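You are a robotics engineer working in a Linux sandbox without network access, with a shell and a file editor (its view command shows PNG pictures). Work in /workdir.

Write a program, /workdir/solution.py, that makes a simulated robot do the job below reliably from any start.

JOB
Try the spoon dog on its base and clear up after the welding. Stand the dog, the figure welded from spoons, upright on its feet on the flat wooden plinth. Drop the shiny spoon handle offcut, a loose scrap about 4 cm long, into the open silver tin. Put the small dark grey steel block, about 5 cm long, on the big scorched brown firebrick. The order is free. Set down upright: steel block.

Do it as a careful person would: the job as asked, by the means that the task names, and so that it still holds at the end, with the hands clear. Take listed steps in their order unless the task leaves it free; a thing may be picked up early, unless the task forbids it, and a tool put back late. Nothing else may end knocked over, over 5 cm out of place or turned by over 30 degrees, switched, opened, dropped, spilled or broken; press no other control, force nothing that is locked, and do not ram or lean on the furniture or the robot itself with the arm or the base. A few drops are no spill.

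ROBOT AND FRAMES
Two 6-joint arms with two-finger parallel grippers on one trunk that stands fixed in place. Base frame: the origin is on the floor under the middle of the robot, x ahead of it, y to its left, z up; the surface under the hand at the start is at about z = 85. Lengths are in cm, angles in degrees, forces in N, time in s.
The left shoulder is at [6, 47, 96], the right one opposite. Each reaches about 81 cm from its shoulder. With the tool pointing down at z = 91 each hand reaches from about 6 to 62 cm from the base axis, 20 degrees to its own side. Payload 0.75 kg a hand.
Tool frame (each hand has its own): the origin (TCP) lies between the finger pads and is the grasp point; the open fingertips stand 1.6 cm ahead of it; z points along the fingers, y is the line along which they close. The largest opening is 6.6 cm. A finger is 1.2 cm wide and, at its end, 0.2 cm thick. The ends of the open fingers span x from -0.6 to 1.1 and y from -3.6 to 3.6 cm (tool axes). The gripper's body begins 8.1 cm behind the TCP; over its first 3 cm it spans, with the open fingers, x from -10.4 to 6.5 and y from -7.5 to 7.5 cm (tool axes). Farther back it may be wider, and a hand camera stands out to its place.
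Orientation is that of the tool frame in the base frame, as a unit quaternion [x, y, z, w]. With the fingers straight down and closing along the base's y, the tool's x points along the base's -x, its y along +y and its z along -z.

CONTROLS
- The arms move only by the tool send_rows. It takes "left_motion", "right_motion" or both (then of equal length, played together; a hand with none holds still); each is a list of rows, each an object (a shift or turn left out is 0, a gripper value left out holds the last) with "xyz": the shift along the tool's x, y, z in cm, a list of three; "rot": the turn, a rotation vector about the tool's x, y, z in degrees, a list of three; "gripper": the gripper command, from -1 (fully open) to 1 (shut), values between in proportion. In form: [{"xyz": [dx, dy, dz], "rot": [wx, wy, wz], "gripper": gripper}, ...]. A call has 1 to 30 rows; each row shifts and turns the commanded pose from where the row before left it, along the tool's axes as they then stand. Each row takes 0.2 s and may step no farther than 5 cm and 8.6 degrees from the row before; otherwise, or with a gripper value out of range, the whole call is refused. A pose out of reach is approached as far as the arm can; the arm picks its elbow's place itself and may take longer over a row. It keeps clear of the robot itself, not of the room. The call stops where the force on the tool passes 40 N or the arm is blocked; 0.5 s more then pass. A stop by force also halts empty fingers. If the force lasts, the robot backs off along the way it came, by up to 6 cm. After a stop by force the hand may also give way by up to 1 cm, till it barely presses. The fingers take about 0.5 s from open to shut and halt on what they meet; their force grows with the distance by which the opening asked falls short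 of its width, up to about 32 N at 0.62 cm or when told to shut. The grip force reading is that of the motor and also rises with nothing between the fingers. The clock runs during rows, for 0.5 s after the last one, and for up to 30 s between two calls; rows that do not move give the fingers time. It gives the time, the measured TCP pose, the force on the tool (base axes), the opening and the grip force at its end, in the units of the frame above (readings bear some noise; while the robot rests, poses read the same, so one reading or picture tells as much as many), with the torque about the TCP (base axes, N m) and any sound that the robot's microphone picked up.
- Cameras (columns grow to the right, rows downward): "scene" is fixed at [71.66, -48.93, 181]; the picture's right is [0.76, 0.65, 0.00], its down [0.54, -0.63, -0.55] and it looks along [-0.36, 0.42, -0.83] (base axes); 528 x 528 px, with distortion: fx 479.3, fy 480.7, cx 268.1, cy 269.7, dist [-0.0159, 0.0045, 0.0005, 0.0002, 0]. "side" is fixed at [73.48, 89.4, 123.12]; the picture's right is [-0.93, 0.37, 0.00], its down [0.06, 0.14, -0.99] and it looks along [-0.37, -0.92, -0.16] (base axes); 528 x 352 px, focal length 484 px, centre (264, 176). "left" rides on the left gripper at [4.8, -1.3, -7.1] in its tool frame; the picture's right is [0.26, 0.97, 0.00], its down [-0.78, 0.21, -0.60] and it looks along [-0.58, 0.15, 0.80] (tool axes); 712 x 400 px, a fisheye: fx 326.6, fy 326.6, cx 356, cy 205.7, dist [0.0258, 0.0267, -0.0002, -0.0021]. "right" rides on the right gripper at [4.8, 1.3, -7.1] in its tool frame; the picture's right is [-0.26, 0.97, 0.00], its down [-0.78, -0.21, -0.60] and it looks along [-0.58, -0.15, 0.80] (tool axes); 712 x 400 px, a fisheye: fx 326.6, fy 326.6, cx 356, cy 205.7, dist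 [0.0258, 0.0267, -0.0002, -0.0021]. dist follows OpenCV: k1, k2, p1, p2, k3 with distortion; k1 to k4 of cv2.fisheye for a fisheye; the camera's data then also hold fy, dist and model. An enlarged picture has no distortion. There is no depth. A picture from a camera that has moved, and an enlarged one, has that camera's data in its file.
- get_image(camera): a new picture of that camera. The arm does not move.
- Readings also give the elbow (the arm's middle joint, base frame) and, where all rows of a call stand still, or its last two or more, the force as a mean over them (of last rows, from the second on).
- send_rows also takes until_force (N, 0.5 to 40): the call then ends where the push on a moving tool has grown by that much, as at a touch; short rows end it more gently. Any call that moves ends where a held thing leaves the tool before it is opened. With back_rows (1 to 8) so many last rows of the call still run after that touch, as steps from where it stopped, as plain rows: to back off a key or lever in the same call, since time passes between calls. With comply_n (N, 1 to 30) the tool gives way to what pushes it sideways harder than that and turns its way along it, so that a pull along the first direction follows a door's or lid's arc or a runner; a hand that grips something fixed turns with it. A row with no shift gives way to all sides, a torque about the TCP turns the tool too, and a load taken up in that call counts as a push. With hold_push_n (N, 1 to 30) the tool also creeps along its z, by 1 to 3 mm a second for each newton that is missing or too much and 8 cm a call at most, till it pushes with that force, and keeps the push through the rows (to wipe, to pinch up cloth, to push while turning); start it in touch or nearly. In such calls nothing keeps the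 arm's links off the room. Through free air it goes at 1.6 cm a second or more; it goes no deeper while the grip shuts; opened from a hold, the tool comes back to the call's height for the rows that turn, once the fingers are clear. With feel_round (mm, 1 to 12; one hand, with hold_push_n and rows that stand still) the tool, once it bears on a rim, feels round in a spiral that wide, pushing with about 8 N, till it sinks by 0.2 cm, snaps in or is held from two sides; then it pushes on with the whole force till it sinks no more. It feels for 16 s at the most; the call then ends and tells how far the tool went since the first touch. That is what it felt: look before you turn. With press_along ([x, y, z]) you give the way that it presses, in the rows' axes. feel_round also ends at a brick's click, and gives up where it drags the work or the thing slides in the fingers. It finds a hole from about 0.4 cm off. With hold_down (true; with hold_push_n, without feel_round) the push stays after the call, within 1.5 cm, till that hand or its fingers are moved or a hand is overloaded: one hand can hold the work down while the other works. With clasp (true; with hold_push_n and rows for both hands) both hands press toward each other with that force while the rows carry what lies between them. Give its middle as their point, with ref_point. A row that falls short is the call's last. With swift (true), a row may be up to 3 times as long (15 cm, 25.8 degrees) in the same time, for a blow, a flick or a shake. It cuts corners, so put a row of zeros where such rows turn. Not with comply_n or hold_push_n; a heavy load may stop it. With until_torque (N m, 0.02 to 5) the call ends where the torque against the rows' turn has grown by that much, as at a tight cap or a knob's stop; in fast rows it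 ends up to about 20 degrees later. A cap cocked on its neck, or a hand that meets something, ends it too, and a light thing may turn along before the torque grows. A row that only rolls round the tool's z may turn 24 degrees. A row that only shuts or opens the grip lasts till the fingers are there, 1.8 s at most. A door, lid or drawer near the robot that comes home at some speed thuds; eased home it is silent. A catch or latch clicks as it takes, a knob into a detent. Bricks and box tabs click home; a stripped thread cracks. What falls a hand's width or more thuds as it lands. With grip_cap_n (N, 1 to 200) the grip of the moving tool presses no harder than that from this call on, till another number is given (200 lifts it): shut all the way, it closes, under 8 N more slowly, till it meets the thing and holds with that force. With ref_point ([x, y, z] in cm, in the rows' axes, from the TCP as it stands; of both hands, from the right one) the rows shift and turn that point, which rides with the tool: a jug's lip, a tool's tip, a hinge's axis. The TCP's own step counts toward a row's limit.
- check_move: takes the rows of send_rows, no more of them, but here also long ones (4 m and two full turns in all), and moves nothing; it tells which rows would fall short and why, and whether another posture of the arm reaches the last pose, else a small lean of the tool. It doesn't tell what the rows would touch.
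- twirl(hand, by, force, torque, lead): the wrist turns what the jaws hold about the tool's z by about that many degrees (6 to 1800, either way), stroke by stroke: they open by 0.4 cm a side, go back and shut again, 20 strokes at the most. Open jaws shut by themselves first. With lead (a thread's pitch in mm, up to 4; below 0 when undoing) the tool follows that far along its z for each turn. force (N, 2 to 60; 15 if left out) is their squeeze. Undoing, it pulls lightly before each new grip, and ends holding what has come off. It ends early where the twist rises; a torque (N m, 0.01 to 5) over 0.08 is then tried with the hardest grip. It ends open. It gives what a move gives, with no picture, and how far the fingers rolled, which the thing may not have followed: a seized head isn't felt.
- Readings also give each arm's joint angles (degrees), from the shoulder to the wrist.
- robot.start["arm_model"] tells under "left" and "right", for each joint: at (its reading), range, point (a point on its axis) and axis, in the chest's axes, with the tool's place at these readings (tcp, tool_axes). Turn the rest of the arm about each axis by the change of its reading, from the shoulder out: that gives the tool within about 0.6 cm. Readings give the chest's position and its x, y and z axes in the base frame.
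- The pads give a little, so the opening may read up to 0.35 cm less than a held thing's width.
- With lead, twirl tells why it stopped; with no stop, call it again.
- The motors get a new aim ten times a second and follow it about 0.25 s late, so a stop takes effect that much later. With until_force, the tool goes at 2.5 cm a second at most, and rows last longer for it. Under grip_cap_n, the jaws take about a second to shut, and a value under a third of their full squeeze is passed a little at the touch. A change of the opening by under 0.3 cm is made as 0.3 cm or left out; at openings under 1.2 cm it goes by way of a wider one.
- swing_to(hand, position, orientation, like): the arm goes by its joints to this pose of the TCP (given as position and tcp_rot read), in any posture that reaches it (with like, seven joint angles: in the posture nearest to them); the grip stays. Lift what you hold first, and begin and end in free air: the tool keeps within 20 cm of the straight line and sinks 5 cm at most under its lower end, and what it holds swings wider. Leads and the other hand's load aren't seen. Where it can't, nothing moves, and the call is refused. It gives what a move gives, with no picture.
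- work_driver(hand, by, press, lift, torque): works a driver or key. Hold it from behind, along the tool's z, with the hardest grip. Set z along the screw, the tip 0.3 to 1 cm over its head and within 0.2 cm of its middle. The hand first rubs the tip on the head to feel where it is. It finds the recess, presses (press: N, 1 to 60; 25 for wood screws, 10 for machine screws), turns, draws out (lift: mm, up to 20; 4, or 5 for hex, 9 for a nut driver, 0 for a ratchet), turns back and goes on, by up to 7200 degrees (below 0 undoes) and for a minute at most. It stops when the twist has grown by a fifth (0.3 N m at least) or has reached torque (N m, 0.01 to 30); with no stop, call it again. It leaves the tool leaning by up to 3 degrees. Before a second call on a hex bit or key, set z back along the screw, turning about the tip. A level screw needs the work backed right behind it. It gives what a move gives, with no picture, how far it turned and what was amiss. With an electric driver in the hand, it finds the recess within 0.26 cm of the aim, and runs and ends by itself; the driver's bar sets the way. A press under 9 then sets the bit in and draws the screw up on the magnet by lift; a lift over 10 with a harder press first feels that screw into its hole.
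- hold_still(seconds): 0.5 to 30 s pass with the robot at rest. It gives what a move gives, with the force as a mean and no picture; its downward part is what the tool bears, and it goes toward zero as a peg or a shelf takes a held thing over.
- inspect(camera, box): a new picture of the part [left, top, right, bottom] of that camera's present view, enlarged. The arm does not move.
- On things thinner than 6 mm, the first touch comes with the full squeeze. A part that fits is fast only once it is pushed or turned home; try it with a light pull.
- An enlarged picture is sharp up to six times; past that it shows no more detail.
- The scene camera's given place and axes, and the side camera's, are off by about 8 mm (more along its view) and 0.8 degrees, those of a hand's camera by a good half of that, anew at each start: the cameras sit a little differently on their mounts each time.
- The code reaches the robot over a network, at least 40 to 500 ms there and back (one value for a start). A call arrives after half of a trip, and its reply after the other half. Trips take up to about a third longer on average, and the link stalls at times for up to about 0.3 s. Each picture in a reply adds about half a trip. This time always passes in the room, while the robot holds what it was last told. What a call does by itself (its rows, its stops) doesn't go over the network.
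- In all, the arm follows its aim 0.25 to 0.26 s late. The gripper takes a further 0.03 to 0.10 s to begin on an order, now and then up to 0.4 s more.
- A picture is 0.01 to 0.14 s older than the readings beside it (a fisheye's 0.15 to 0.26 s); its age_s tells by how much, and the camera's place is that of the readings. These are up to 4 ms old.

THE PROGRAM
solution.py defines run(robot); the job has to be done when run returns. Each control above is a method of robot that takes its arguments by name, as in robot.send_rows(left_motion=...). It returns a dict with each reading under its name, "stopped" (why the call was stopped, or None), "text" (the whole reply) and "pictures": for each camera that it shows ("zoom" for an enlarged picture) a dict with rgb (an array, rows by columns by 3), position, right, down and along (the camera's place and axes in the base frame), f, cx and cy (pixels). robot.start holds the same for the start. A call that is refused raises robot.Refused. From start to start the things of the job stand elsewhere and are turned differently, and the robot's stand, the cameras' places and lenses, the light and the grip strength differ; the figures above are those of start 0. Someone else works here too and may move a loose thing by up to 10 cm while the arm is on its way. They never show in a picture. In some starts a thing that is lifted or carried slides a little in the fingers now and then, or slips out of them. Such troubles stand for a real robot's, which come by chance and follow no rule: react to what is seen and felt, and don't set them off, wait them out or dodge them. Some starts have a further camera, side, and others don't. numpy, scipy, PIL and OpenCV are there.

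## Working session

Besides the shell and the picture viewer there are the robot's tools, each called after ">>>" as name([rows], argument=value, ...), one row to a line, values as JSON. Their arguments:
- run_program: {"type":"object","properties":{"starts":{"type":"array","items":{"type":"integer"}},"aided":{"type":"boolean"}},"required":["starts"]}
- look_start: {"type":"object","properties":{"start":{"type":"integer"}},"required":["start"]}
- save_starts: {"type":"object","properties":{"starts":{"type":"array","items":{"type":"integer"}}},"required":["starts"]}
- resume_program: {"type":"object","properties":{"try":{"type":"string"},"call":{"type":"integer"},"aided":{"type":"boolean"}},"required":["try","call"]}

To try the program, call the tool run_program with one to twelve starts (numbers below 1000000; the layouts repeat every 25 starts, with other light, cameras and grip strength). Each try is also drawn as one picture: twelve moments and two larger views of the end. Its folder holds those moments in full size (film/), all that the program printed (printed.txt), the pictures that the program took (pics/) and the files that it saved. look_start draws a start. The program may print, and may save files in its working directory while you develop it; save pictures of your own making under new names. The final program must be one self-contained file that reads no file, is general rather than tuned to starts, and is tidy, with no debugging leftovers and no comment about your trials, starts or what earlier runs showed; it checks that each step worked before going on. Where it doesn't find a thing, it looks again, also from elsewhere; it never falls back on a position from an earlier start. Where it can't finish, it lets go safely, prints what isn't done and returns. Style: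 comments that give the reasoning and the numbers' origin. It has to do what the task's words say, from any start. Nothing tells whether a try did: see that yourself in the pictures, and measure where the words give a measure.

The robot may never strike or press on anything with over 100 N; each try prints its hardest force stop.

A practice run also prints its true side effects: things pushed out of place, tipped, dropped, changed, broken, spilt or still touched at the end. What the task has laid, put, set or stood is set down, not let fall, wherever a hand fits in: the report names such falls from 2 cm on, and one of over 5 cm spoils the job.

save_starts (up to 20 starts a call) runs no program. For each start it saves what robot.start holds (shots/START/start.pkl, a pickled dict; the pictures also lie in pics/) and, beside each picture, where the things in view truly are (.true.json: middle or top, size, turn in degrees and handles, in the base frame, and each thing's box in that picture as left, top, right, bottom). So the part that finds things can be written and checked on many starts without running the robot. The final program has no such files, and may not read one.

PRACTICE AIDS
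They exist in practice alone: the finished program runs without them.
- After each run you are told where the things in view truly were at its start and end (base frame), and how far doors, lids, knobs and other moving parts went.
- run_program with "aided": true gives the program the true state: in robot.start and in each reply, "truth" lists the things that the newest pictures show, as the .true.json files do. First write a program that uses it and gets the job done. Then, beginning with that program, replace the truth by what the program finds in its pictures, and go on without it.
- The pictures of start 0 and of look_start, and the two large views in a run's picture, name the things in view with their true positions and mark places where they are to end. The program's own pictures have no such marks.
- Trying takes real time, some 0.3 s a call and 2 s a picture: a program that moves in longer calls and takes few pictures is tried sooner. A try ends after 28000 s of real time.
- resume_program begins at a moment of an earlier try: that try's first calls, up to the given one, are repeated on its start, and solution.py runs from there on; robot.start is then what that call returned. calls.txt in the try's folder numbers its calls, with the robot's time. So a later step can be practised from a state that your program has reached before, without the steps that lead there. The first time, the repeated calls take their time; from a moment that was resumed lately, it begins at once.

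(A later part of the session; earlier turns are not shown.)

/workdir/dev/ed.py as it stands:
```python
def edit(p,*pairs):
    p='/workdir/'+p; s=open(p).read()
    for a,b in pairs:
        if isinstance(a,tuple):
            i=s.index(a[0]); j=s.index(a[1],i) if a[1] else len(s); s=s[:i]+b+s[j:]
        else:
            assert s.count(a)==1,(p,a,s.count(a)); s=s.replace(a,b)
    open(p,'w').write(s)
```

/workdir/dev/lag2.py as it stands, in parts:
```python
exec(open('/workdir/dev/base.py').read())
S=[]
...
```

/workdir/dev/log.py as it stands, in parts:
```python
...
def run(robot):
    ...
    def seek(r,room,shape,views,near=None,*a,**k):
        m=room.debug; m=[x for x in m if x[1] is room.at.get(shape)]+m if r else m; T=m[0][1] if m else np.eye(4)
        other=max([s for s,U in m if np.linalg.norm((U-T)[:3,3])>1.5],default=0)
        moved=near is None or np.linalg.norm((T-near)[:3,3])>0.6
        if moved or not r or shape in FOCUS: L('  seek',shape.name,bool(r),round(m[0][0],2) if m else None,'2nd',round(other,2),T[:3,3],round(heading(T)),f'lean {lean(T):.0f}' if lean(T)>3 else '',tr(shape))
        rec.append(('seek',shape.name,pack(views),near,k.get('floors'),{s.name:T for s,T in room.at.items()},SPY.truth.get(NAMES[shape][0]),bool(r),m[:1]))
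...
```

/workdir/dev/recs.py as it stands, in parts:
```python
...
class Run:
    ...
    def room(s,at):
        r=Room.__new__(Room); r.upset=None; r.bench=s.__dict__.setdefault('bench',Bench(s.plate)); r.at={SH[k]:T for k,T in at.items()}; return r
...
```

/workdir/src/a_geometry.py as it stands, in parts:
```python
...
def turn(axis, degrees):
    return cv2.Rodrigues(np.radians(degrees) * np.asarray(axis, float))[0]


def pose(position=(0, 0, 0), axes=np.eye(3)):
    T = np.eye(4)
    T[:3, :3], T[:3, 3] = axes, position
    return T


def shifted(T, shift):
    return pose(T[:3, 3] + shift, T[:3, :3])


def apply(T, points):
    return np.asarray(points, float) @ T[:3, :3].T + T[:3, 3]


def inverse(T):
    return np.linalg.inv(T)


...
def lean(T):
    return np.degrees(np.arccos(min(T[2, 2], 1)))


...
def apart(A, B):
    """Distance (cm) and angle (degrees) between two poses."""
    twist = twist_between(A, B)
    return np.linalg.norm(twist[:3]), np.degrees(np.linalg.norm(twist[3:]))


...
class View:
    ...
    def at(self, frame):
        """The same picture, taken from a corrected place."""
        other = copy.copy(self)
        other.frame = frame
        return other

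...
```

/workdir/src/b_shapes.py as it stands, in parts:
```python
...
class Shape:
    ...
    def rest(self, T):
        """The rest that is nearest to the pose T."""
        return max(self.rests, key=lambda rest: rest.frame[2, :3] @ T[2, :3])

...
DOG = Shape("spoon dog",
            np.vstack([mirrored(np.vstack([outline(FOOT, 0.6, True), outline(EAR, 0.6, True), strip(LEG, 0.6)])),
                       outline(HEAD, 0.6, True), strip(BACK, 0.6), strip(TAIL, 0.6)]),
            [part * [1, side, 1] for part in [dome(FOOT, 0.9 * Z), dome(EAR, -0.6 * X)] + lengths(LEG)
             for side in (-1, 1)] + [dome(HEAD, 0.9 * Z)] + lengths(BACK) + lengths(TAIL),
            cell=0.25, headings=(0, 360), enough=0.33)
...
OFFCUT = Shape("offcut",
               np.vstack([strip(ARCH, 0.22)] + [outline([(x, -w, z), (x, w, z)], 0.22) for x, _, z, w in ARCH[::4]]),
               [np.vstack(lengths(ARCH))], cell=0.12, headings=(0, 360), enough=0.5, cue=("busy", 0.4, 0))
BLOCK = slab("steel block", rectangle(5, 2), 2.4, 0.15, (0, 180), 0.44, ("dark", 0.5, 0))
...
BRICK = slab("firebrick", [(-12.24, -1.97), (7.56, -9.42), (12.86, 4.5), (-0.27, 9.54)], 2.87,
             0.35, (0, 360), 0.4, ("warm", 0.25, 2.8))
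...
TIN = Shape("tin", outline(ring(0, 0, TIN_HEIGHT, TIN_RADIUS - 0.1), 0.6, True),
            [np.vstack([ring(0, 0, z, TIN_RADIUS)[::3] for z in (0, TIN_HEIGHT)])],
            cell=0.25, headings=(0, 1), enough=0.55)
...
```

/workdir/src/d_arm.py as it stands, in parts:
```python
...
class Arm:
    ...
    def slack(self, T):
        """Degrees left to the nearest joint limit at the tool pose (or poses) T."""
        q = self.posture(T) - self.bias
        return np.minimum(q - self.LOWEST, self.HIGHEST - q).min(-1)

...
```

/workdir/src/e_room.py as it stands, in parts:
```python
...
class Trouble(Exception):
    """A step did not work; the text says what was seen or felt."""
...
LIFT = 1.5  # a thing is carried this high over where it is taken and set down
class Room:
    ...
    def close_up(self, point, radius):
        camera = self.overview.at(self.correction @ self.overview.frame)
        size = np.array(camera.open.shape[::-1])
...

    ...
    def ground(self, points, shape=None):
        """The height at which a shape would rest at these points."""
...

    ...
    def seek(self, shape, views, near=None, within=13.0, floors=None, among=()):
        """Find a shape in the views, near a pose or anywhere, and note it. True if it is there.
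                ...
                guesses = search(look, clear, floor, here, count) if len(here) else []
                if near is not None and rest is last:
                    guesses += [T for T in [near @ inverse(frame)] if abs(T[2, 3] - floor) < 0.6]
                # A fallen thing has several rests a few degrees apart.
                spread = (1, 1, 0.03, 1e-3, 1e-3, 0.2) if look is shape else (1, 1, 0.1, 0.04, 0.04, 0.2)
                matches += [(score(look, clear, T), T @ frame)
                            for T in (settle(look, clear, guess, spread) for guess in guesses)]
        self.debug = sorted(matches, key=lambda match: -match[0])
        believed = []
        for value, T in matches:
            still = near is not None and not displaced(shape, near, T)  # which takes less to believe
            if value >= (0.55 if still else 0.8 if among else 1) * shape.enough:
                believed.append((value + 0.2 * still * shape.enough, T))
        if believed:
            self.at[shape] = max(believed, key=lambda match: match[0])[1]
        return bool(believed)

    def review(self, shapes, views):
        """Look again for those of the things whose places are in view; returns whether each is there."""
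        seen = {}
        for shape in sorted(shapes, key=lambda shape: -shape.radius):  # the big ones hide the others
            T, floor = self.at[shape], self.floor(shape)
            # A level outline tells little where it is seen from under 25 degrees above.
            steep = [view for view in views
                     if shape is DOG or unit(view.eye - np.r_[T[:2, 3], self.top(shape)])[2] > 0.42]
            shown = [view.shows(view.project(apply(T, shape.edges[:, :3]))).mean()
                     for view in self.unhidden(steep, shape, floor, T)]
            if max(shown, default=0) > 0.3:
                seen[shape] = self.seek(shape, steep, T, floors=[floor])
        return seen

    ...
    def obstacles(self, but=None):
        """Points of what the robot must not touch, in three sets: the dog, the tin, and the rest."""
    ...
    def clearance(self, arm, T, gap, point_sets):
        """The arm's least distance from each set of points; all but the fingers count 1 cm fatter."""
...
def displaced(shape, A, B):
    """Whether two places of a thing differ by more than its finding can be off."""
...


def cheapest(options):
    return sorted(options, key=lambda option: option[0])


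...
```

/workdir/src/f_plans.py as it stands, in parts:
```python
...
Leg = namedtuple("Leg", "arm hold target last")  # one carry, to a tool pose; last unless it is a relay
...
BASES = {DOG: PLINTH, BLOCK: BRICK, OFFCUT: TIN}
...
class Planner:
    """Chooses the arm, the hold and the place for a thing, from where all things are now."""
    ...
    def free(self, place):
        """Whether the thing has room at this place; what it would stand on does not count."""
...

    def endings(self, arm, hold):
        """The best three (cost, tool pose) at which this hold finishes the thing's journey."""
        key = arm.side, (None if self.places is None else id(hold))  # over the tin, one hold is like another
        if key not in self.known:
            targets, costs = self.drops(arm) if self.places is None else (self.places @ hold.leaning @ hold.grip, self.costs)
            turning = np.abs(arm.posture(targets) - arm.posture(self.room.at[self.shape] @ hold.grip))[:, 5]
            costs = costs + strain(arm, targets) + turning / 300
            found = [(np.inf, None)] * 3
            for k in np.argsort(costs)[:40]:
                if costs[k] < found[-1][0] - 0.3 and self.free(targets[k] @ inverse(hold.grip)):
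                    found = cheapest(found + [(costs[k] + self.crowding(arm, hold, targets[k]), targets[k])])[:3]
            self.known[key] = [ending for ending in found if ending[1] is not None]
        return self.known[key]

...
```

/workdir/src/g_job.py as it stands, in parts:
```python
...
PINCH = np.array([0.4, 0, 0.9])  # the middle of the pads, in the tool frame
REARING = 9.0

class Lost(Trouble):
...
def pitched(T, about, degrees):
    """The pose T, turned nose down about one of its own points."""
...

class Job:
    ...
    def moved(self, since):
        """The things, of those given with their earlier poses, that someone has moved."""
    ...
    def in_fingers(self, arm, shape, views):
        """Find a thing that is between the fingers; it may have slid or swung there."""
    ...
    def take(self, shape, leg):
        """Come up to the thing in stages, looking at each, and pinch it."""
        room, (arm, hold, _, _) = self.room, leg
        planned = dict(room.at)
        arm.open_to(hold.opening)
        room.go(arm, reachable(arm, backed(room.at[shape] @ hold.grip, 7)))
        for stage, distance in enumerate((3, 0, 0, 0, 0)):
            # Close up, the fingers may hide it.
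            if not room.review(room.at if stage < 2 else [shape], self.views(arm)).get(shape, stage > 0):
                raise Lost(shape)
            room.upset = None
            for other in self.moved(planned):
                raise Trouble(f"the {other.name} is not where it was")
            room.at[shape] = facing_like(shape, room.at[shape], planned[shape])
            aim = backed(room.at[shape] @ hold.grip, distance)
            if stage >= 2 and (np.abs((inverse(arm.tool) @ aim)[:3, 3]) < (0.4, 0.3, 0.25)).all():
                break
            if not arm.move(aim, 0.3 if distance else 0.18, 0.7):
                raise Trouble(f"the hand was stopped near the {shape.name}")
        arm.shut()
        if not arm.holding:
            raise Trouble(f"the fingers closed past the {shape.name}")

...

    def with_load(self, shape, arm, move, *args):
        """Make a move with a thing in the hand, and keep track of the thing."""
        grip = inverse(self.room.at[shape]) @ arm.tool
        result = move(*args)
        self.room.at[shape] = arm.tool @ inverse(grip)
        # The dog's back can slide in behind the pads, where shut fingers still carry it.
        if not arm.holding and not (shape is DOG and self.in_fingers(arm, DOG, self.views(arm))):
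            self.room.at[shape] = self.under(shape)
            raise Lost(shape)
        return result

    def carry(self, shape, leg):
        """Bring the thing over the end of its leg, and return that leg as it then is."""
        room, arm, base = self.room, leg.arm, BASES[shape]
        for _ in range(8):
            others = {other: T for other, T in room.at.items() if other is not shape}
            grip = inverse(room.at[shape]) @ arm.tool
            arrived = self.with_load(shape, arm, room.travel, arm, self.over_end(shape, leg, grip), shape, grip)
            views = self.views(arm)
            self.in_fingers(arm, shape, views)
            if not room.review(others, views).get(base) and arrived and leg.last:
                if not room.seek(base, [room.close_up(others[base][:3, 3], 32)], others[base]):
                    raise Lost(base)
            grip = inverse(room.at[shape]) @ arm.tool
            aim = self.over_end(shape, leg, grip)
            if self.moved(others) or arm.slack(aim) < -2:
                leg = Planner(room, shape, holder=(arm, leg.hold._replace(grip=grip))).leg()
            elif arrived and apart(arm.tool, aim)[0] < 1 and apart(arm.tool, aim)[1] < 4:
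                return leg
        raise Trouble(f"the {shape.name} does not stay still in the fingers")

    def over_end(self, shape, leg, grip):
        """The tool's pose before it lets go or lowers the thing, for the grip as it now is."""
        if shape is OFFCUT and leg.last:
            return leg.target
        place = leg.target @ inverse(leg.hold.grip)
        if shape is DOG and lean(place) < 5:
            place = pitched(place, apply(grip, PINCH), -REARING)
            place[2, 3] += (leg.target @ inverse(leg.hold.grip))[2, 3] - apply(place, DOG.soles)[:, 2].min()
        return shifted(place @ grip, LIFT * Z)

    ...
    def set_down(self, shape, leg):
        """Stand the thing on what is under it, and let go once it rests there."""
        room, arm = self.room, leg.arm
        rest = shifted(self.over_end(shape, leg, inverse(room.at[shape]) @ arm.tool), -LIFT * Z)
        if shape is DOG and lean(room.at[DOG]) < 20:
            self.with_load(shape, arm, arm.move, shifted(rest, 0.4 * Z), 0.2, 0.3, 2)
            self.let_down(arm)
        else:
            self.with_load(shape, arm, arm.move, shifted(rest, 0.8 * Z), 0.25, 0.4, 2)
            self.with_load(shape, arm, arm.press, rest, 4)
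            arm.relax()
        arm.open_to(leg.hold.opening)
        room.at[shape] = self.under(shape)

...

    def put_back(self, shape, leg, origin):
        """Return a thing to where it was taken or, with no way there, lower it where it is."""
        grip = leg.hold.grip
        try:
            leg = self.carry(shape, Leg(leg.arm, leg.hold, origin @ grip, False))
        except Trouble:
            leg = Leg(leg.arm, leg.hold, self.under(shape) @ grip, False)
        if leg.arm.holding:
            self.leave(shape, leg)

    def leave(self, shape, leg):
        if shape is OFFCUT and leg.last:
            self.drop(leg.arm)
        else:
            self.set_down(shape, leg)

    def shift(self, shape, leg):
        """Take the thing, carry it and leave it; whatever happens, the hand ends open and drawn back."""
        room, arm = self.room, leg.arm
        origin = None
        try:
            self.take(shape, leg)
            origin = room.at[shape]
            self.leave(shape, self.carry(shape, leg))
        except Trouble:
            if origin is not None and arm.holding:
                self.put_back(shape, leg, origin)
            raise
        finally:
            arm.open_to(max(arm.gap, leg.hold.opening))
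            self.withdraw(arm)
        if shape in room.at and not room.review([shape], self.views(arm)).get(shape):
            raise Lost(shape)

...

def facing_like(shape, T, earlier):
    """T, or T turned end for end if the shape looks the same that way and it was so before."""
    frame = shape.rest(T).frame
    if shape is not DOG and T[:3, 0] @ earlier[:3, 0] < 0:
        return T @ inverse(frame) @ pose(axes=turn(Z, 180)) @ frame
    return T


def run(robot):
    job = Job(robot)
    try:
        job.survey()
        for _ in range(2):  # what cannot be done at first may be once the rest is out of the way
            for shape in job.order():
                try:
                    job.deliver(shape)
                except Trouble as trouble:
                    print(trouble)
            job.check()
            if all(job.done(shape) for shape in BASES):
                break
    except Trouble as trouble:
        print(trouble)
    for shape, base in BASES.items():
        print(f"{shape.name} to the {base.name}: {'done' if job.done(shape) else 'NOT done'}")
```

```bash
cd /workdir; for s in 0; do echo "== $s"; sed 's/  */ /g' runs/029_start$s/out.txt | grep -E "PLAN|TROUBLE|STOP|SABO|ORDER|SOUND|seek (offcut|steel)|in fingers.*(tilt [1-9][0-9]+)" | cut -c1-170 | head -70; done;  for s in 1 8 13 15; do echo "== $s"; sed 's/  */ /g' runs/029_start$s/out.txt | grep -A2 -E "SABO" | grep seek | cut -c1-170; done
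```

```text
== 0
[13] seek steel block True 0.63 2nd 0.32 [24.85 -7.68 87. ] 79 | true [24.69 -7.62 88.2 ] yaw 79 tilt 0
[13] seek offcut True 0.62 2nd 0.35 [29.63 7.79 87.01] 67 | true [29.47 7.78 87.5 ] yaw 68 tilt 6
[13] ORDER ['steel block', 'offcut', 'spoon dog']
[13] PLAN steel block left az180 roll0 tilt15 cost 2.3 last [42.98 5.54 92.27]
[17] seek steel block True 0.71 2nd 0.18 [30.54 -7.35 87. ] 76 | true [30.39 -7.31 88.2 ] yaw 76 tilt 0
[17] TROUBLE the steel block is not where it was
[19] PLAN steel block left az-0 roll0 tilt-15 cost 2.9 last [43.02 6.25 92.06]
[24] seek steel block True 0.65 2nd 0.21 [30.51 -7.34 87. ] 76 | true [30.39 -7.31 88.2 ] yaw 76 tilt 0
[24] seek offcut True 0.68 2nd 0.17 [29.26 6.89 87. ] -103 | true [29.47 7.78 87.5 ] yaw 68 tilt 6
[29] seek steel block True 0.73 2nd 0.36 [30.52 -7.34 87. ] 76 | true [30.39 -7.31 88.2 ] yaw 76 tilt 0
[33] seek steel block True 0.6 2nd 0.25 [30.52 -7.3 86.99] 76 | true [30.39 -7.31 88.2 ] yaw 76 tilt 0
[35] STOP ['left hand out of reach, approached as far as the arm can: row 20 (row 20: joint 6 at its end (1 is at the shoulder); short by 0.2 cm and 6.0 degrees)'] None
[38] SABOTAGE steel block 3 10 [32.75 -3.5 98.56] 0.0
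[38] TROUBLE the steel block is not where it should be
[47] seek offcut True 0.7 2nd 0.4 [29.58 7.82 87. ] -115 | true [29.47 7.78 87.5 ] yaw 68 tilt 6
[47] seek steel block True 0.6 2nd 0.28 [37.05 -4.3 88.01] 90 lean 91 | true [35.79 -4.31 88. ] yaw -132 tilt 90
[49] seek steel block True 0.64 2nd 0.21 [37.08 -4.31 88.05] 89 lean 91 | true [35.79 -4.31 88. ] yaw -132 tilt 90
[49] PLAN steel block left az-90 roll-0 tilt-45 cost 5.4 last [42.92 6.13 92.13]
[53] seek steel block True 0.62 2nd 0.37 [37.06 -4.3 88.01] 89 lean 91 | true [35.79 -4.31 88. ] yaw -132 tilt 90
[57] seek steel block True 0.56 2nd 0.36 [37.07 -4.31 88.01] 90 lean 90 | true [35.79 -4.31 88. ] yaw -132 tilt 90
[60] seek steel block True 0.65 2nd 0.31 [37.06 -4.27 88.01] 89 lean 91 | true [35.79 -4.31 88. ] yaw -132 tilt 90
[65] in fingers 0.53 [42.92 5.71 91.07] pitch -0.4 roll -20.6 chg [-0.03 -0.08 -0.21] [ 0.2 -0.2 0.5] | true [42.77 5.31 92.3 ] yaw 0 tilt 160
[73] seek steel block True 0.5 2nd 0.21 [43.04 5.37 89.87] -178 | true [42.97 5.41 91.1 ] yaw 1 tilt 180
[73] PLAN offcut right az-0 roll-9 tilt15 cost 11.2 last [ 70.32 -21.06 100.56]
[78] seek offcut True 0.6 2nd 0.36 [29.61 7.79 87.01] 68 | true [29.47 7.78 87.5 ] yaw 68 tilt 6
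[83] seek offcut True 0.57 2nd 0.32 [29.62 7.76 87.02] 68 | true [29.47 7.78 87.5 ] yaw 68 tilt 6
[86] seek offcut True 0.51 2nd 0.47 [29.34 7.07 87. ] -113 | true [29.47 7.78 87.5 ] yaw 68 tilt 6
[92] seek offcut True 0.51 2nd 0.44 [29.49 7.38 87. ] -112 | true [29.47 7.78 87.5 ] yaw 68 tilt 6
[96] SOUND ['heard: thud'] []
[97] SABOTAGE offcut 17 26 [ 51.78 -3.76 108.14] 0.0
[97] TROUBLE the offcut is not where it should be
[106] seek offcut True 0.58 2nd 0.46 [ 57.47 -14.35 85.9 ] 175 lean 168 | true [ 57.5 -14.47 85.5 ] yaw 3 tilt 167
[108] seek offcut True 0.58 2nd 0.46 [ 57.47 -14.35 85.9 ] 175 lean 168 | true [ 57.5 -14.47 85.5 ] yaw 3 tilt 167
[108] TROUBLE no hand can take the offcut to the tin
[115] seek offcut True 0.59 2nd 0.45 [ 57.49 -14.35 85.9 ] 175 lean 168 | true [ 57.5 -14.47 85.5 ] yaw 3 tilt 167
[117] seek offcut True 0.59 2nd 0.45 [ 57.49 -14.35 85.9 ] 175 lean 168 | true [ 57.5 -14.47 85.5 ] yaw 3 tilt 167
[117] TROUBLE no hand can take the offcut to the tin
[117] PLAN spoon dog right dir-60 camhead dip3 cost 1.3 last [ 37.94 -34.94 99.36]
[156] ORDER ['offcut']
[156] TROUBLE no hand can take the offcut to the tin
[164] PLAN offcut right az-180 roll-0 tilt-137 cost 18.5 last [ 69.34 -21.26 100.38]
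[168] seek offcut True 0.65 2nd 0.3 [ 57.78 -14.4 86.06] 3 lean 168 | true [ 57.5 -14.47 85.5 ] yaw 3 tilt 167
[168] TROUBLE the firebrick is not where it was
[170] PLAN offcut right az-180 roll-0 tilt-137 cost 19.2 last [ 69.31 -21.26 100.38]
[174] seek offcut True 0.65 2nd 0.23 [ 57.73 -14.4 86.12] 4 lean 168 | true [ 57.5 -14.47 85.5 ] yaw 3 tilt 167
[177] seek offcut True 0.61 2nd 0.3 [ 57.58 -14.36 86.13] 0 lean 170 | true [ 57.5 -14.47 85.5 ] yaw 3 tilt 167
[180] seek offcut True 0.43 2nd 0.22 [ 58.12 -14.49 85.89] 180 lean 167 | true [ 57.5 -14.47 85.5 ] yaw 3 tilt 167
[183] seek offcut True 0.51 2nd 0.16 [ 57.61 -14.46 85.94] 4 lean 167 | true [ 57.5 -14.47 85.5 ] yaw 3 tilt 167
[187] seek offcut True 0.47 2nd 0.36 [ 57.65 -14.47 86.04] 6 lean 168 | true [ 57.5 -14.47 85.5 ] yaw 3 tilt 167
[192] in fingers 0.48 [ 70.28 -20.68 99.38] pitch 46.1 roll -26.6 chg [0.15 0.19 0.54] [ -1.6 -41.8 2.3] | true [ 70.31 -20.75 99.8 ] yaw -51 tilt 92
[192] TROUBLE no hand can take the offcut to the tin
[196] in fingers 0.39 [ 56.74 -14.04 90.34] pitch 19.2 roll -0.0 chg [-1.14 -0.07 0.23] [ 0.4 -10. 0.5] | true [ 57.5 -13.87 90.1 ] yaw 6 tilt 148
[197] STOP [] stopped in row 5 (right hand): the force on the tool passed its limit at 40 N (the readings are from after the stop); the commanded pose is now the measured
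[199] in fingers 0.46 [ 57.07 -13.96 90.89] pitch 13.2 roll -2.9 chg [-0.06 -0.03 0.06] [ 1.2 2.5 -0.4] | true [ 57.9 -13.77 90.7 ] yaw 4 tilt 144
[202] in fingers 0.57 [ 57.12 -13.46 91.54] pitch 9.2 roll -1.2 chg [-0.13 -0.07 0.09] [ 0.5 0.1 -0.8] | true [ 58.1 -13.27 91.6 ] yaw 8 tilt 141
[203] STOP [] stopped in row 4 (right hand): the force on the tool passed its limit at 40 N (the readings are from after the stop); the commanded pose is now the measured
[205] in fingers 0.5 [ 57.36 -13.48 91.58] pitch 9.7 roll -1.7 chg [ 0.01 0.03 -0.02] [ 0.5 -0.4 0.7] | true [ 58.3 -13.27 91.6 ] yaw 7 tilt 141
[208] in fingers 0.49 [ 57.35 -13.36 91.73] pitch 9.1 roll -1.4 chg [-0.09 0.04 0.03] [ 0.5 -0.7 0.3] | true [ 58.4 -13.17 91.8 ] yaw 8 tilt 139
[209] STOP [] stopped in row 5 (right hand): the force on the tool passed its limit at 44 N (the readings are from after the stop); the commanded pose is now the measured
[211] in fingers 0.52 [ 57.48 -13.03 91.74] pitch -0.4 roll -1.1 chg [ 0.1 -0.25 0.14] [-0.4 8.8 -3.4] | true [ 58.5 -13.07 91.9 ] yaw 8 tilt 139
[214] in fingers 0.37 [ 57.86 -14.6 90.14] pitch 13.0 roll 1.4 chg [ 0.08 0.22 -0.09] [ 0.2 -3.2 2.4] | true [ 58.7 -14.47 90. ] yaw 6 tilt 149
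[215] STOP [] stopped in row 6 (right hand): the force on the tool passed its limit at 40 N (the readings are from after the stop); the commanded pose is now the measured
[217] in fingers 0.42 [ 57.98 -14.04 90.81] pitch 10.9 roll 0.4 chg [-0.03 -0. -0.03] [-0.2 -1.8 0.5] | true [ 58.9 -13.87 90.8 ] yaw 7 tilt 145
[217] TROUBLE the offcut does not stay still in the fingers
[219] STOP [] stopped in row 3 (right hand): the force on the tool passed its limit at 40 N (the readings are from after the stop); the commanded pose is now the measured
[221] STOP [] stopped in row 6 (right hand): the force on the tool passed its limit at 40 N (the readings are from after the stop); the commanded pose is now the measured
[225] PLAN offcut right az-0 roll0 tilt137 cost 18.2 last [ 69.06 -20.67 100.56]
[230] seek offcut True 0.71 2nd 0.31 [ 63.46 -11.12 85.91] -48 lean 167 | true [ 63.2 -11.06 85.5 ] yaw 132 tilt 167
[230] TROUBLE the offcut is not where it was
[232] TROUBLE no hand can take the offcut to the tin
== 1
== 8
== 13
== 15
```

```bash
cd /workdir && sed 's/  */ /g' runs/029_start0/out.txt | awk -F'[][]' '$2>=164 && $2<=169 || $2>=186 && $2<=200' | cut -c1-220; cp runs/029_start0/film.png view/a.png
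```

```text
[164] PLAN offcut right az-180 roll-0 tilt-137 cost 18.5 last [ 69.34 -21.26 100.38]
[165] open [ 43.63 -9.45 113.02]
[166] travel right True [ 54. -15. 93.] [25, 25] left 0.1 gap 2.42
[168] seek firebrick True 0.43 2nd 0.35 [46.75 9.51 87. ] -119 | true [40.97 5.1 88.5 ] yaw 0 tilt 0
[168] seek offcut True 0.65 2nd 0.3 [ 57.78 -14.4 86.06] 3 lean 168 | true [ 57.5 -14.47 85.5 ] yaw 3 tilt 167
[168] TROUBLE the firebrick is not where it was
[169] open [ 53.82 -14.78 93.29]
[187] seek offcut True 0.47 2nd 0.36 [ 57.65 -14.47 86.04] 6 lean 168 | true [ 57.5 -14.47 85.5 ] yaw 3 tilt 167
[188] shut gap 0.99 31.9
[190] travel right True [ 69. -21. 100.] [484, 553, 590, 461] left 0.1 gap 0.99
[192] in fingers 0.48 [ 70.28 -20.68 99.38] pitch 46.1 roll -26.6 chg [0.15 0.19 0.54] [ -1.6 -41.8 2.3] | true [ 70.31 -20.75 99.8 ] yaw -51 tilt 92
[192] seek firebrick True 0.61 2nd 0.6 [40.99 5.06 87. ] 0 | true [40.97 5.1 88.5 ] yaw 0 tilt 0
[192] TROUBLE no hand can take the offcut to the tin
[194] travel right True [ 56. -14. 88.] [598, 676, 650, 651] left 2.8 gap 0.99
[195] look right (261, 271) NO FIX
[196] in fingers 0.39 [ 56.74 -14.04 90.34] pitch 19.2 roll -0.0 chg [-1.14 -0.07 0.23] [ 0.4 -10. 0.5] | true [ 57.5 -13.87 90.1 ] yaw 6 tilt 148
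[197] STOP [] stopped in row 5 (right hand): the force on the tool passed its limit at 40 N (the readings are from after the stop); the commanded pose is now the measured one
[197] travel right False [ 57. -14. 88.] [300] left 3.5 gap 0.99
[198] look right (261, 271) NO FIX
[199] in fingers 0.46 [ 57.07 -13.96 90.89] pitch 13.2 roll -2.9 chg [-0.06 -0.03 0.06] [ 1.2 2.5 -0.4] | true [ 57.9 -13.77 90.7 ] yaw 4 tilt 144
[200] travel right True [ 57. -14. 88.] [257] left 4.2 gap 0.99
```

View /workdir/view/a.png

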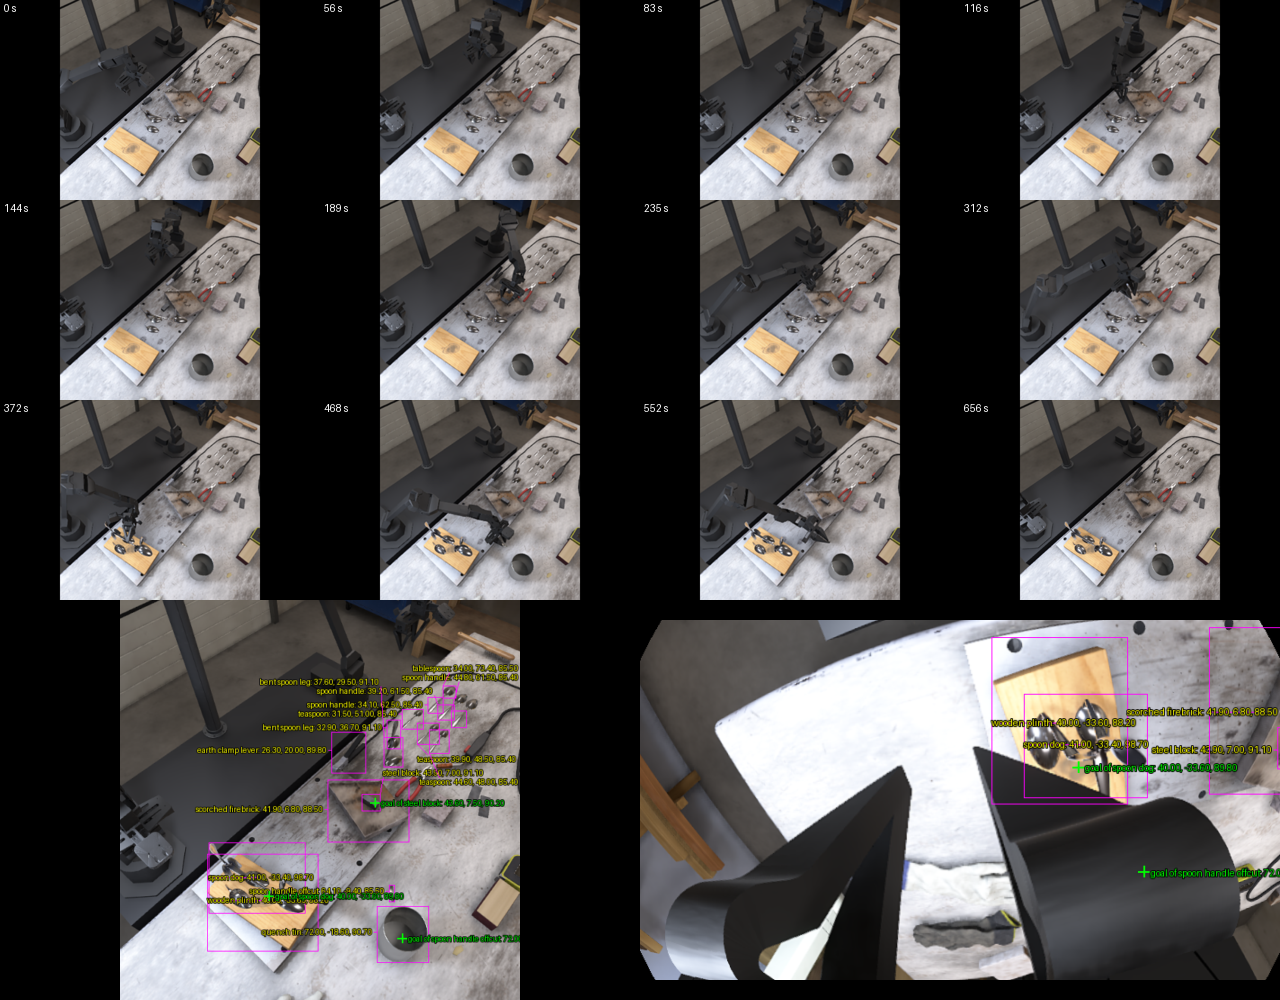

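```bash
cd /workdir && python3 - <<'E'
import sys; sys.path.insert(0,'dev')
from ed import edit
edit('src/e_room.py',
 (("        believed = []\n","    def review("),
'''        believed = []
        for value, T in matches:
            # It takes less to believe that a thing is where it was, or turned as it was.
            T = T if near is None else facing(shape, T, near)
            still = near is not None and not displaced(shape, near, T)
            alike = near is not None and shape is not self.upset and (shape is TIN or apart(near, T)[1] < 25)
            if value >= (0.55 if still else 0.8 if among else 1) * shape.enough:
                believed.append((value + 0.2 * (int(still) + alike) * shape.enough, T))
        if believed:
            self.at[shape] = max(believed, key=lambda match: match[0])[1]
        return bool(believed)

'''),
 ("def cheapest(options):",'''def facing(shape, T, earlier):
    """T or, for a thing that looks the same either way, T turned end for end if that is likelier."""
    frame = shape.rest(T).frame
    both = [T] if shape in (DOG, BRICK) else [T, T @ inverse(frame) @ pose(axes=turn(Z, 180)) @ frame]
    if shape is BLOCK and lean(T) > 45 > lean(earlier):  # it has toppled, and so its top leads
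        return max(both, key=lambda U: U[:3, 2] @ (apply(U, shape.middle) - earlier[:3, 3]))
    return max(both, key=lambda U: U[:3, 0] @ earlier[:3, 0])


def cheapest(options):'''))
edit('src/f_plans.py',
 ("and self.free(targets[k] @ inverse(hold.grip)):","and (self.places is None or self.free(targets[k] @ inverse(hold.grip))):"))
edit('src/g_job.py',
 ("""            room.at[shape] = facing_like(shape, room.at[shape], planned[shape])
""",""),
 (("def facing_like(","def run(robot)"),""),
 (("        room, arm, base = self.room, leg.arm, BASES[shape]\n        for _ in range(8):","    def over_end("),
'''        room, arm, base, stops = self.room, leg.arm, BASES[shape], 0
        for _ in range(8):
            others = {other: T for other, T in room.at.items() if other is not shape}
            aim = self.over_end(shape, leg)
            arrived = self.with_load(shape, arm, room.travel, arm, aim, shape, self.grip(shape, arm))
            stops += not arrived
            if stops == 3:
                raise Trouble(f"the {arm.side} arm is stopped on its way with the {shape.name}")
            views = self.views(arm)
            self.in_fingers(arm, shape, views)
            if not room.review(others, views).get(base) and arrived and leg.last:
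                if not room.seek(base, [room.close_up(others[base][:3, 3], 32)], others[base]):
                    raise Lost(base)
            aim = self.over_end(shape, leg)
            lowest = aim if shape is OFFCUT and leg.last else shifted(aim, -LIFT * Z)
            cramped = room.clearance(arm, lowest, arm.gap, room.obstacles(but=shape)).min() < -0.7
            if self.moved(others) or cramped or arm.slack(aim) < -2:
                leg = Planner(room, shape, holder=(arm, leg.hold._replace(grip=self.grip(shape, arm)))).leg()
            elif arrived and apart(arm.tool, aim)[0] < 1 and apart(arm.tool, aim)[1] < 4:
                return leg
        raise Trouble(f"the {shape.name} does not stay still in the fingers")

'''),
 ("""    def over_end(self, shape, leg, grip):
""","""    def over_end(self, shape, leg):
"""),
 ("""        place = leg.target @ inverse(leg.hold.grip)
        if shape is DOG and lean(place) < 5:
            place = pitched(place, apply(grip, PINCH), -REARING)
            place[2, 3] += (leg.target @ inverse(leg.hold.grip))[2, 3] - apply(place, DOG.soles)[:, 2].min()
""","""        place, grip = leg.target @ inverse(leg.hold.grip), self.grip(shape, leg.arm)
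        if shape is DOG and lean(place) < 5:
            reared = pitched(place, apply(grip, PINCH), -REARING)
            place = shifted(reared, (place[2, 3] - apply(reared, DOG.soles)[:, 2].min()) * Z)
"""),
 ("rest = shifted(self.over_end(shape, leg, inverse(room.at[shape]) @ arm.tool), -LIFT * Z)","rest = shifted(self.over_end(shape, leg), -LIFT * Z)"),
 ("""    def with_load(self, shape, arm, move, *args):
        \"\"\"Make a move with a thing in the hand, and keep track of the thing.\"\"\"
        grip = inverse(self.room.at[shape]) @ arm.tool
""","""    def grip(self, shape, arm):
        return inverse(self.room.at[shape]) @ arm.tool

    def with_load(self, shape, arm, move, *args):
        \"\"\"Make a move with a thing in the hand, and keep track of the thing.\"\"\"
        grip = self.grip(shape, arm)
"""),
 (("    def put_back(","    def leave("),
'''    def put_back(self, shape, leg, origin):
        """Take the tool back to its origin and leave the thing there or, with no way there, where it is."""
        arm, hold = leg.arm, leg.hold._replace(grip=self.grip(shape, leg.arm))

        def grounded(T):
            corners = apply(T @ inverse(hold.grip), shape.outermost)
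            return Leg(arm, hold, shifted(T, -(corners[:, 2] - self.room.ground(corners)).min() * Z), False)

        try:
            leg = self.carry(shape, grounded(origin))
        except Trouble:
            leg = grounded(arm.tool)
        if arm.holding:
            self.leave(shape, leg)

'''),
 ("            origin = room.at[shape]\n","            origin = arm.tool\n"),
 ("REARING = 9.0","REARING = 9.0  # degrees by which the dog is tipped back to be set down on its heels"),
)
E
grep -n "m=room.debug" dev/log.py | cut -c1-200; python3 - <<'E'
import sys; sys.path.insert(0,'/workdir/dev')
from ed import edit
edit('dev/log.py',("m=room.debug; m=[x for x in m if x[1] is room.at.get(shape)]+m if r else m;","m=room.debug; m=[(x[0],room.at[shape]) for x in m if np.allclose(facing(shape,x[1],room.at[shape]),room.at[shape]) or np.allclose(x[1],room.at[shape])]+m if r else m;"))
E
./build.sh dev/log.py
```

```text
42:        m=room.debug; m=[x for x in m if x[1] is room.at.get(shape)]+m if r else m; T=m[0][1] if m else np.eye(4)
```

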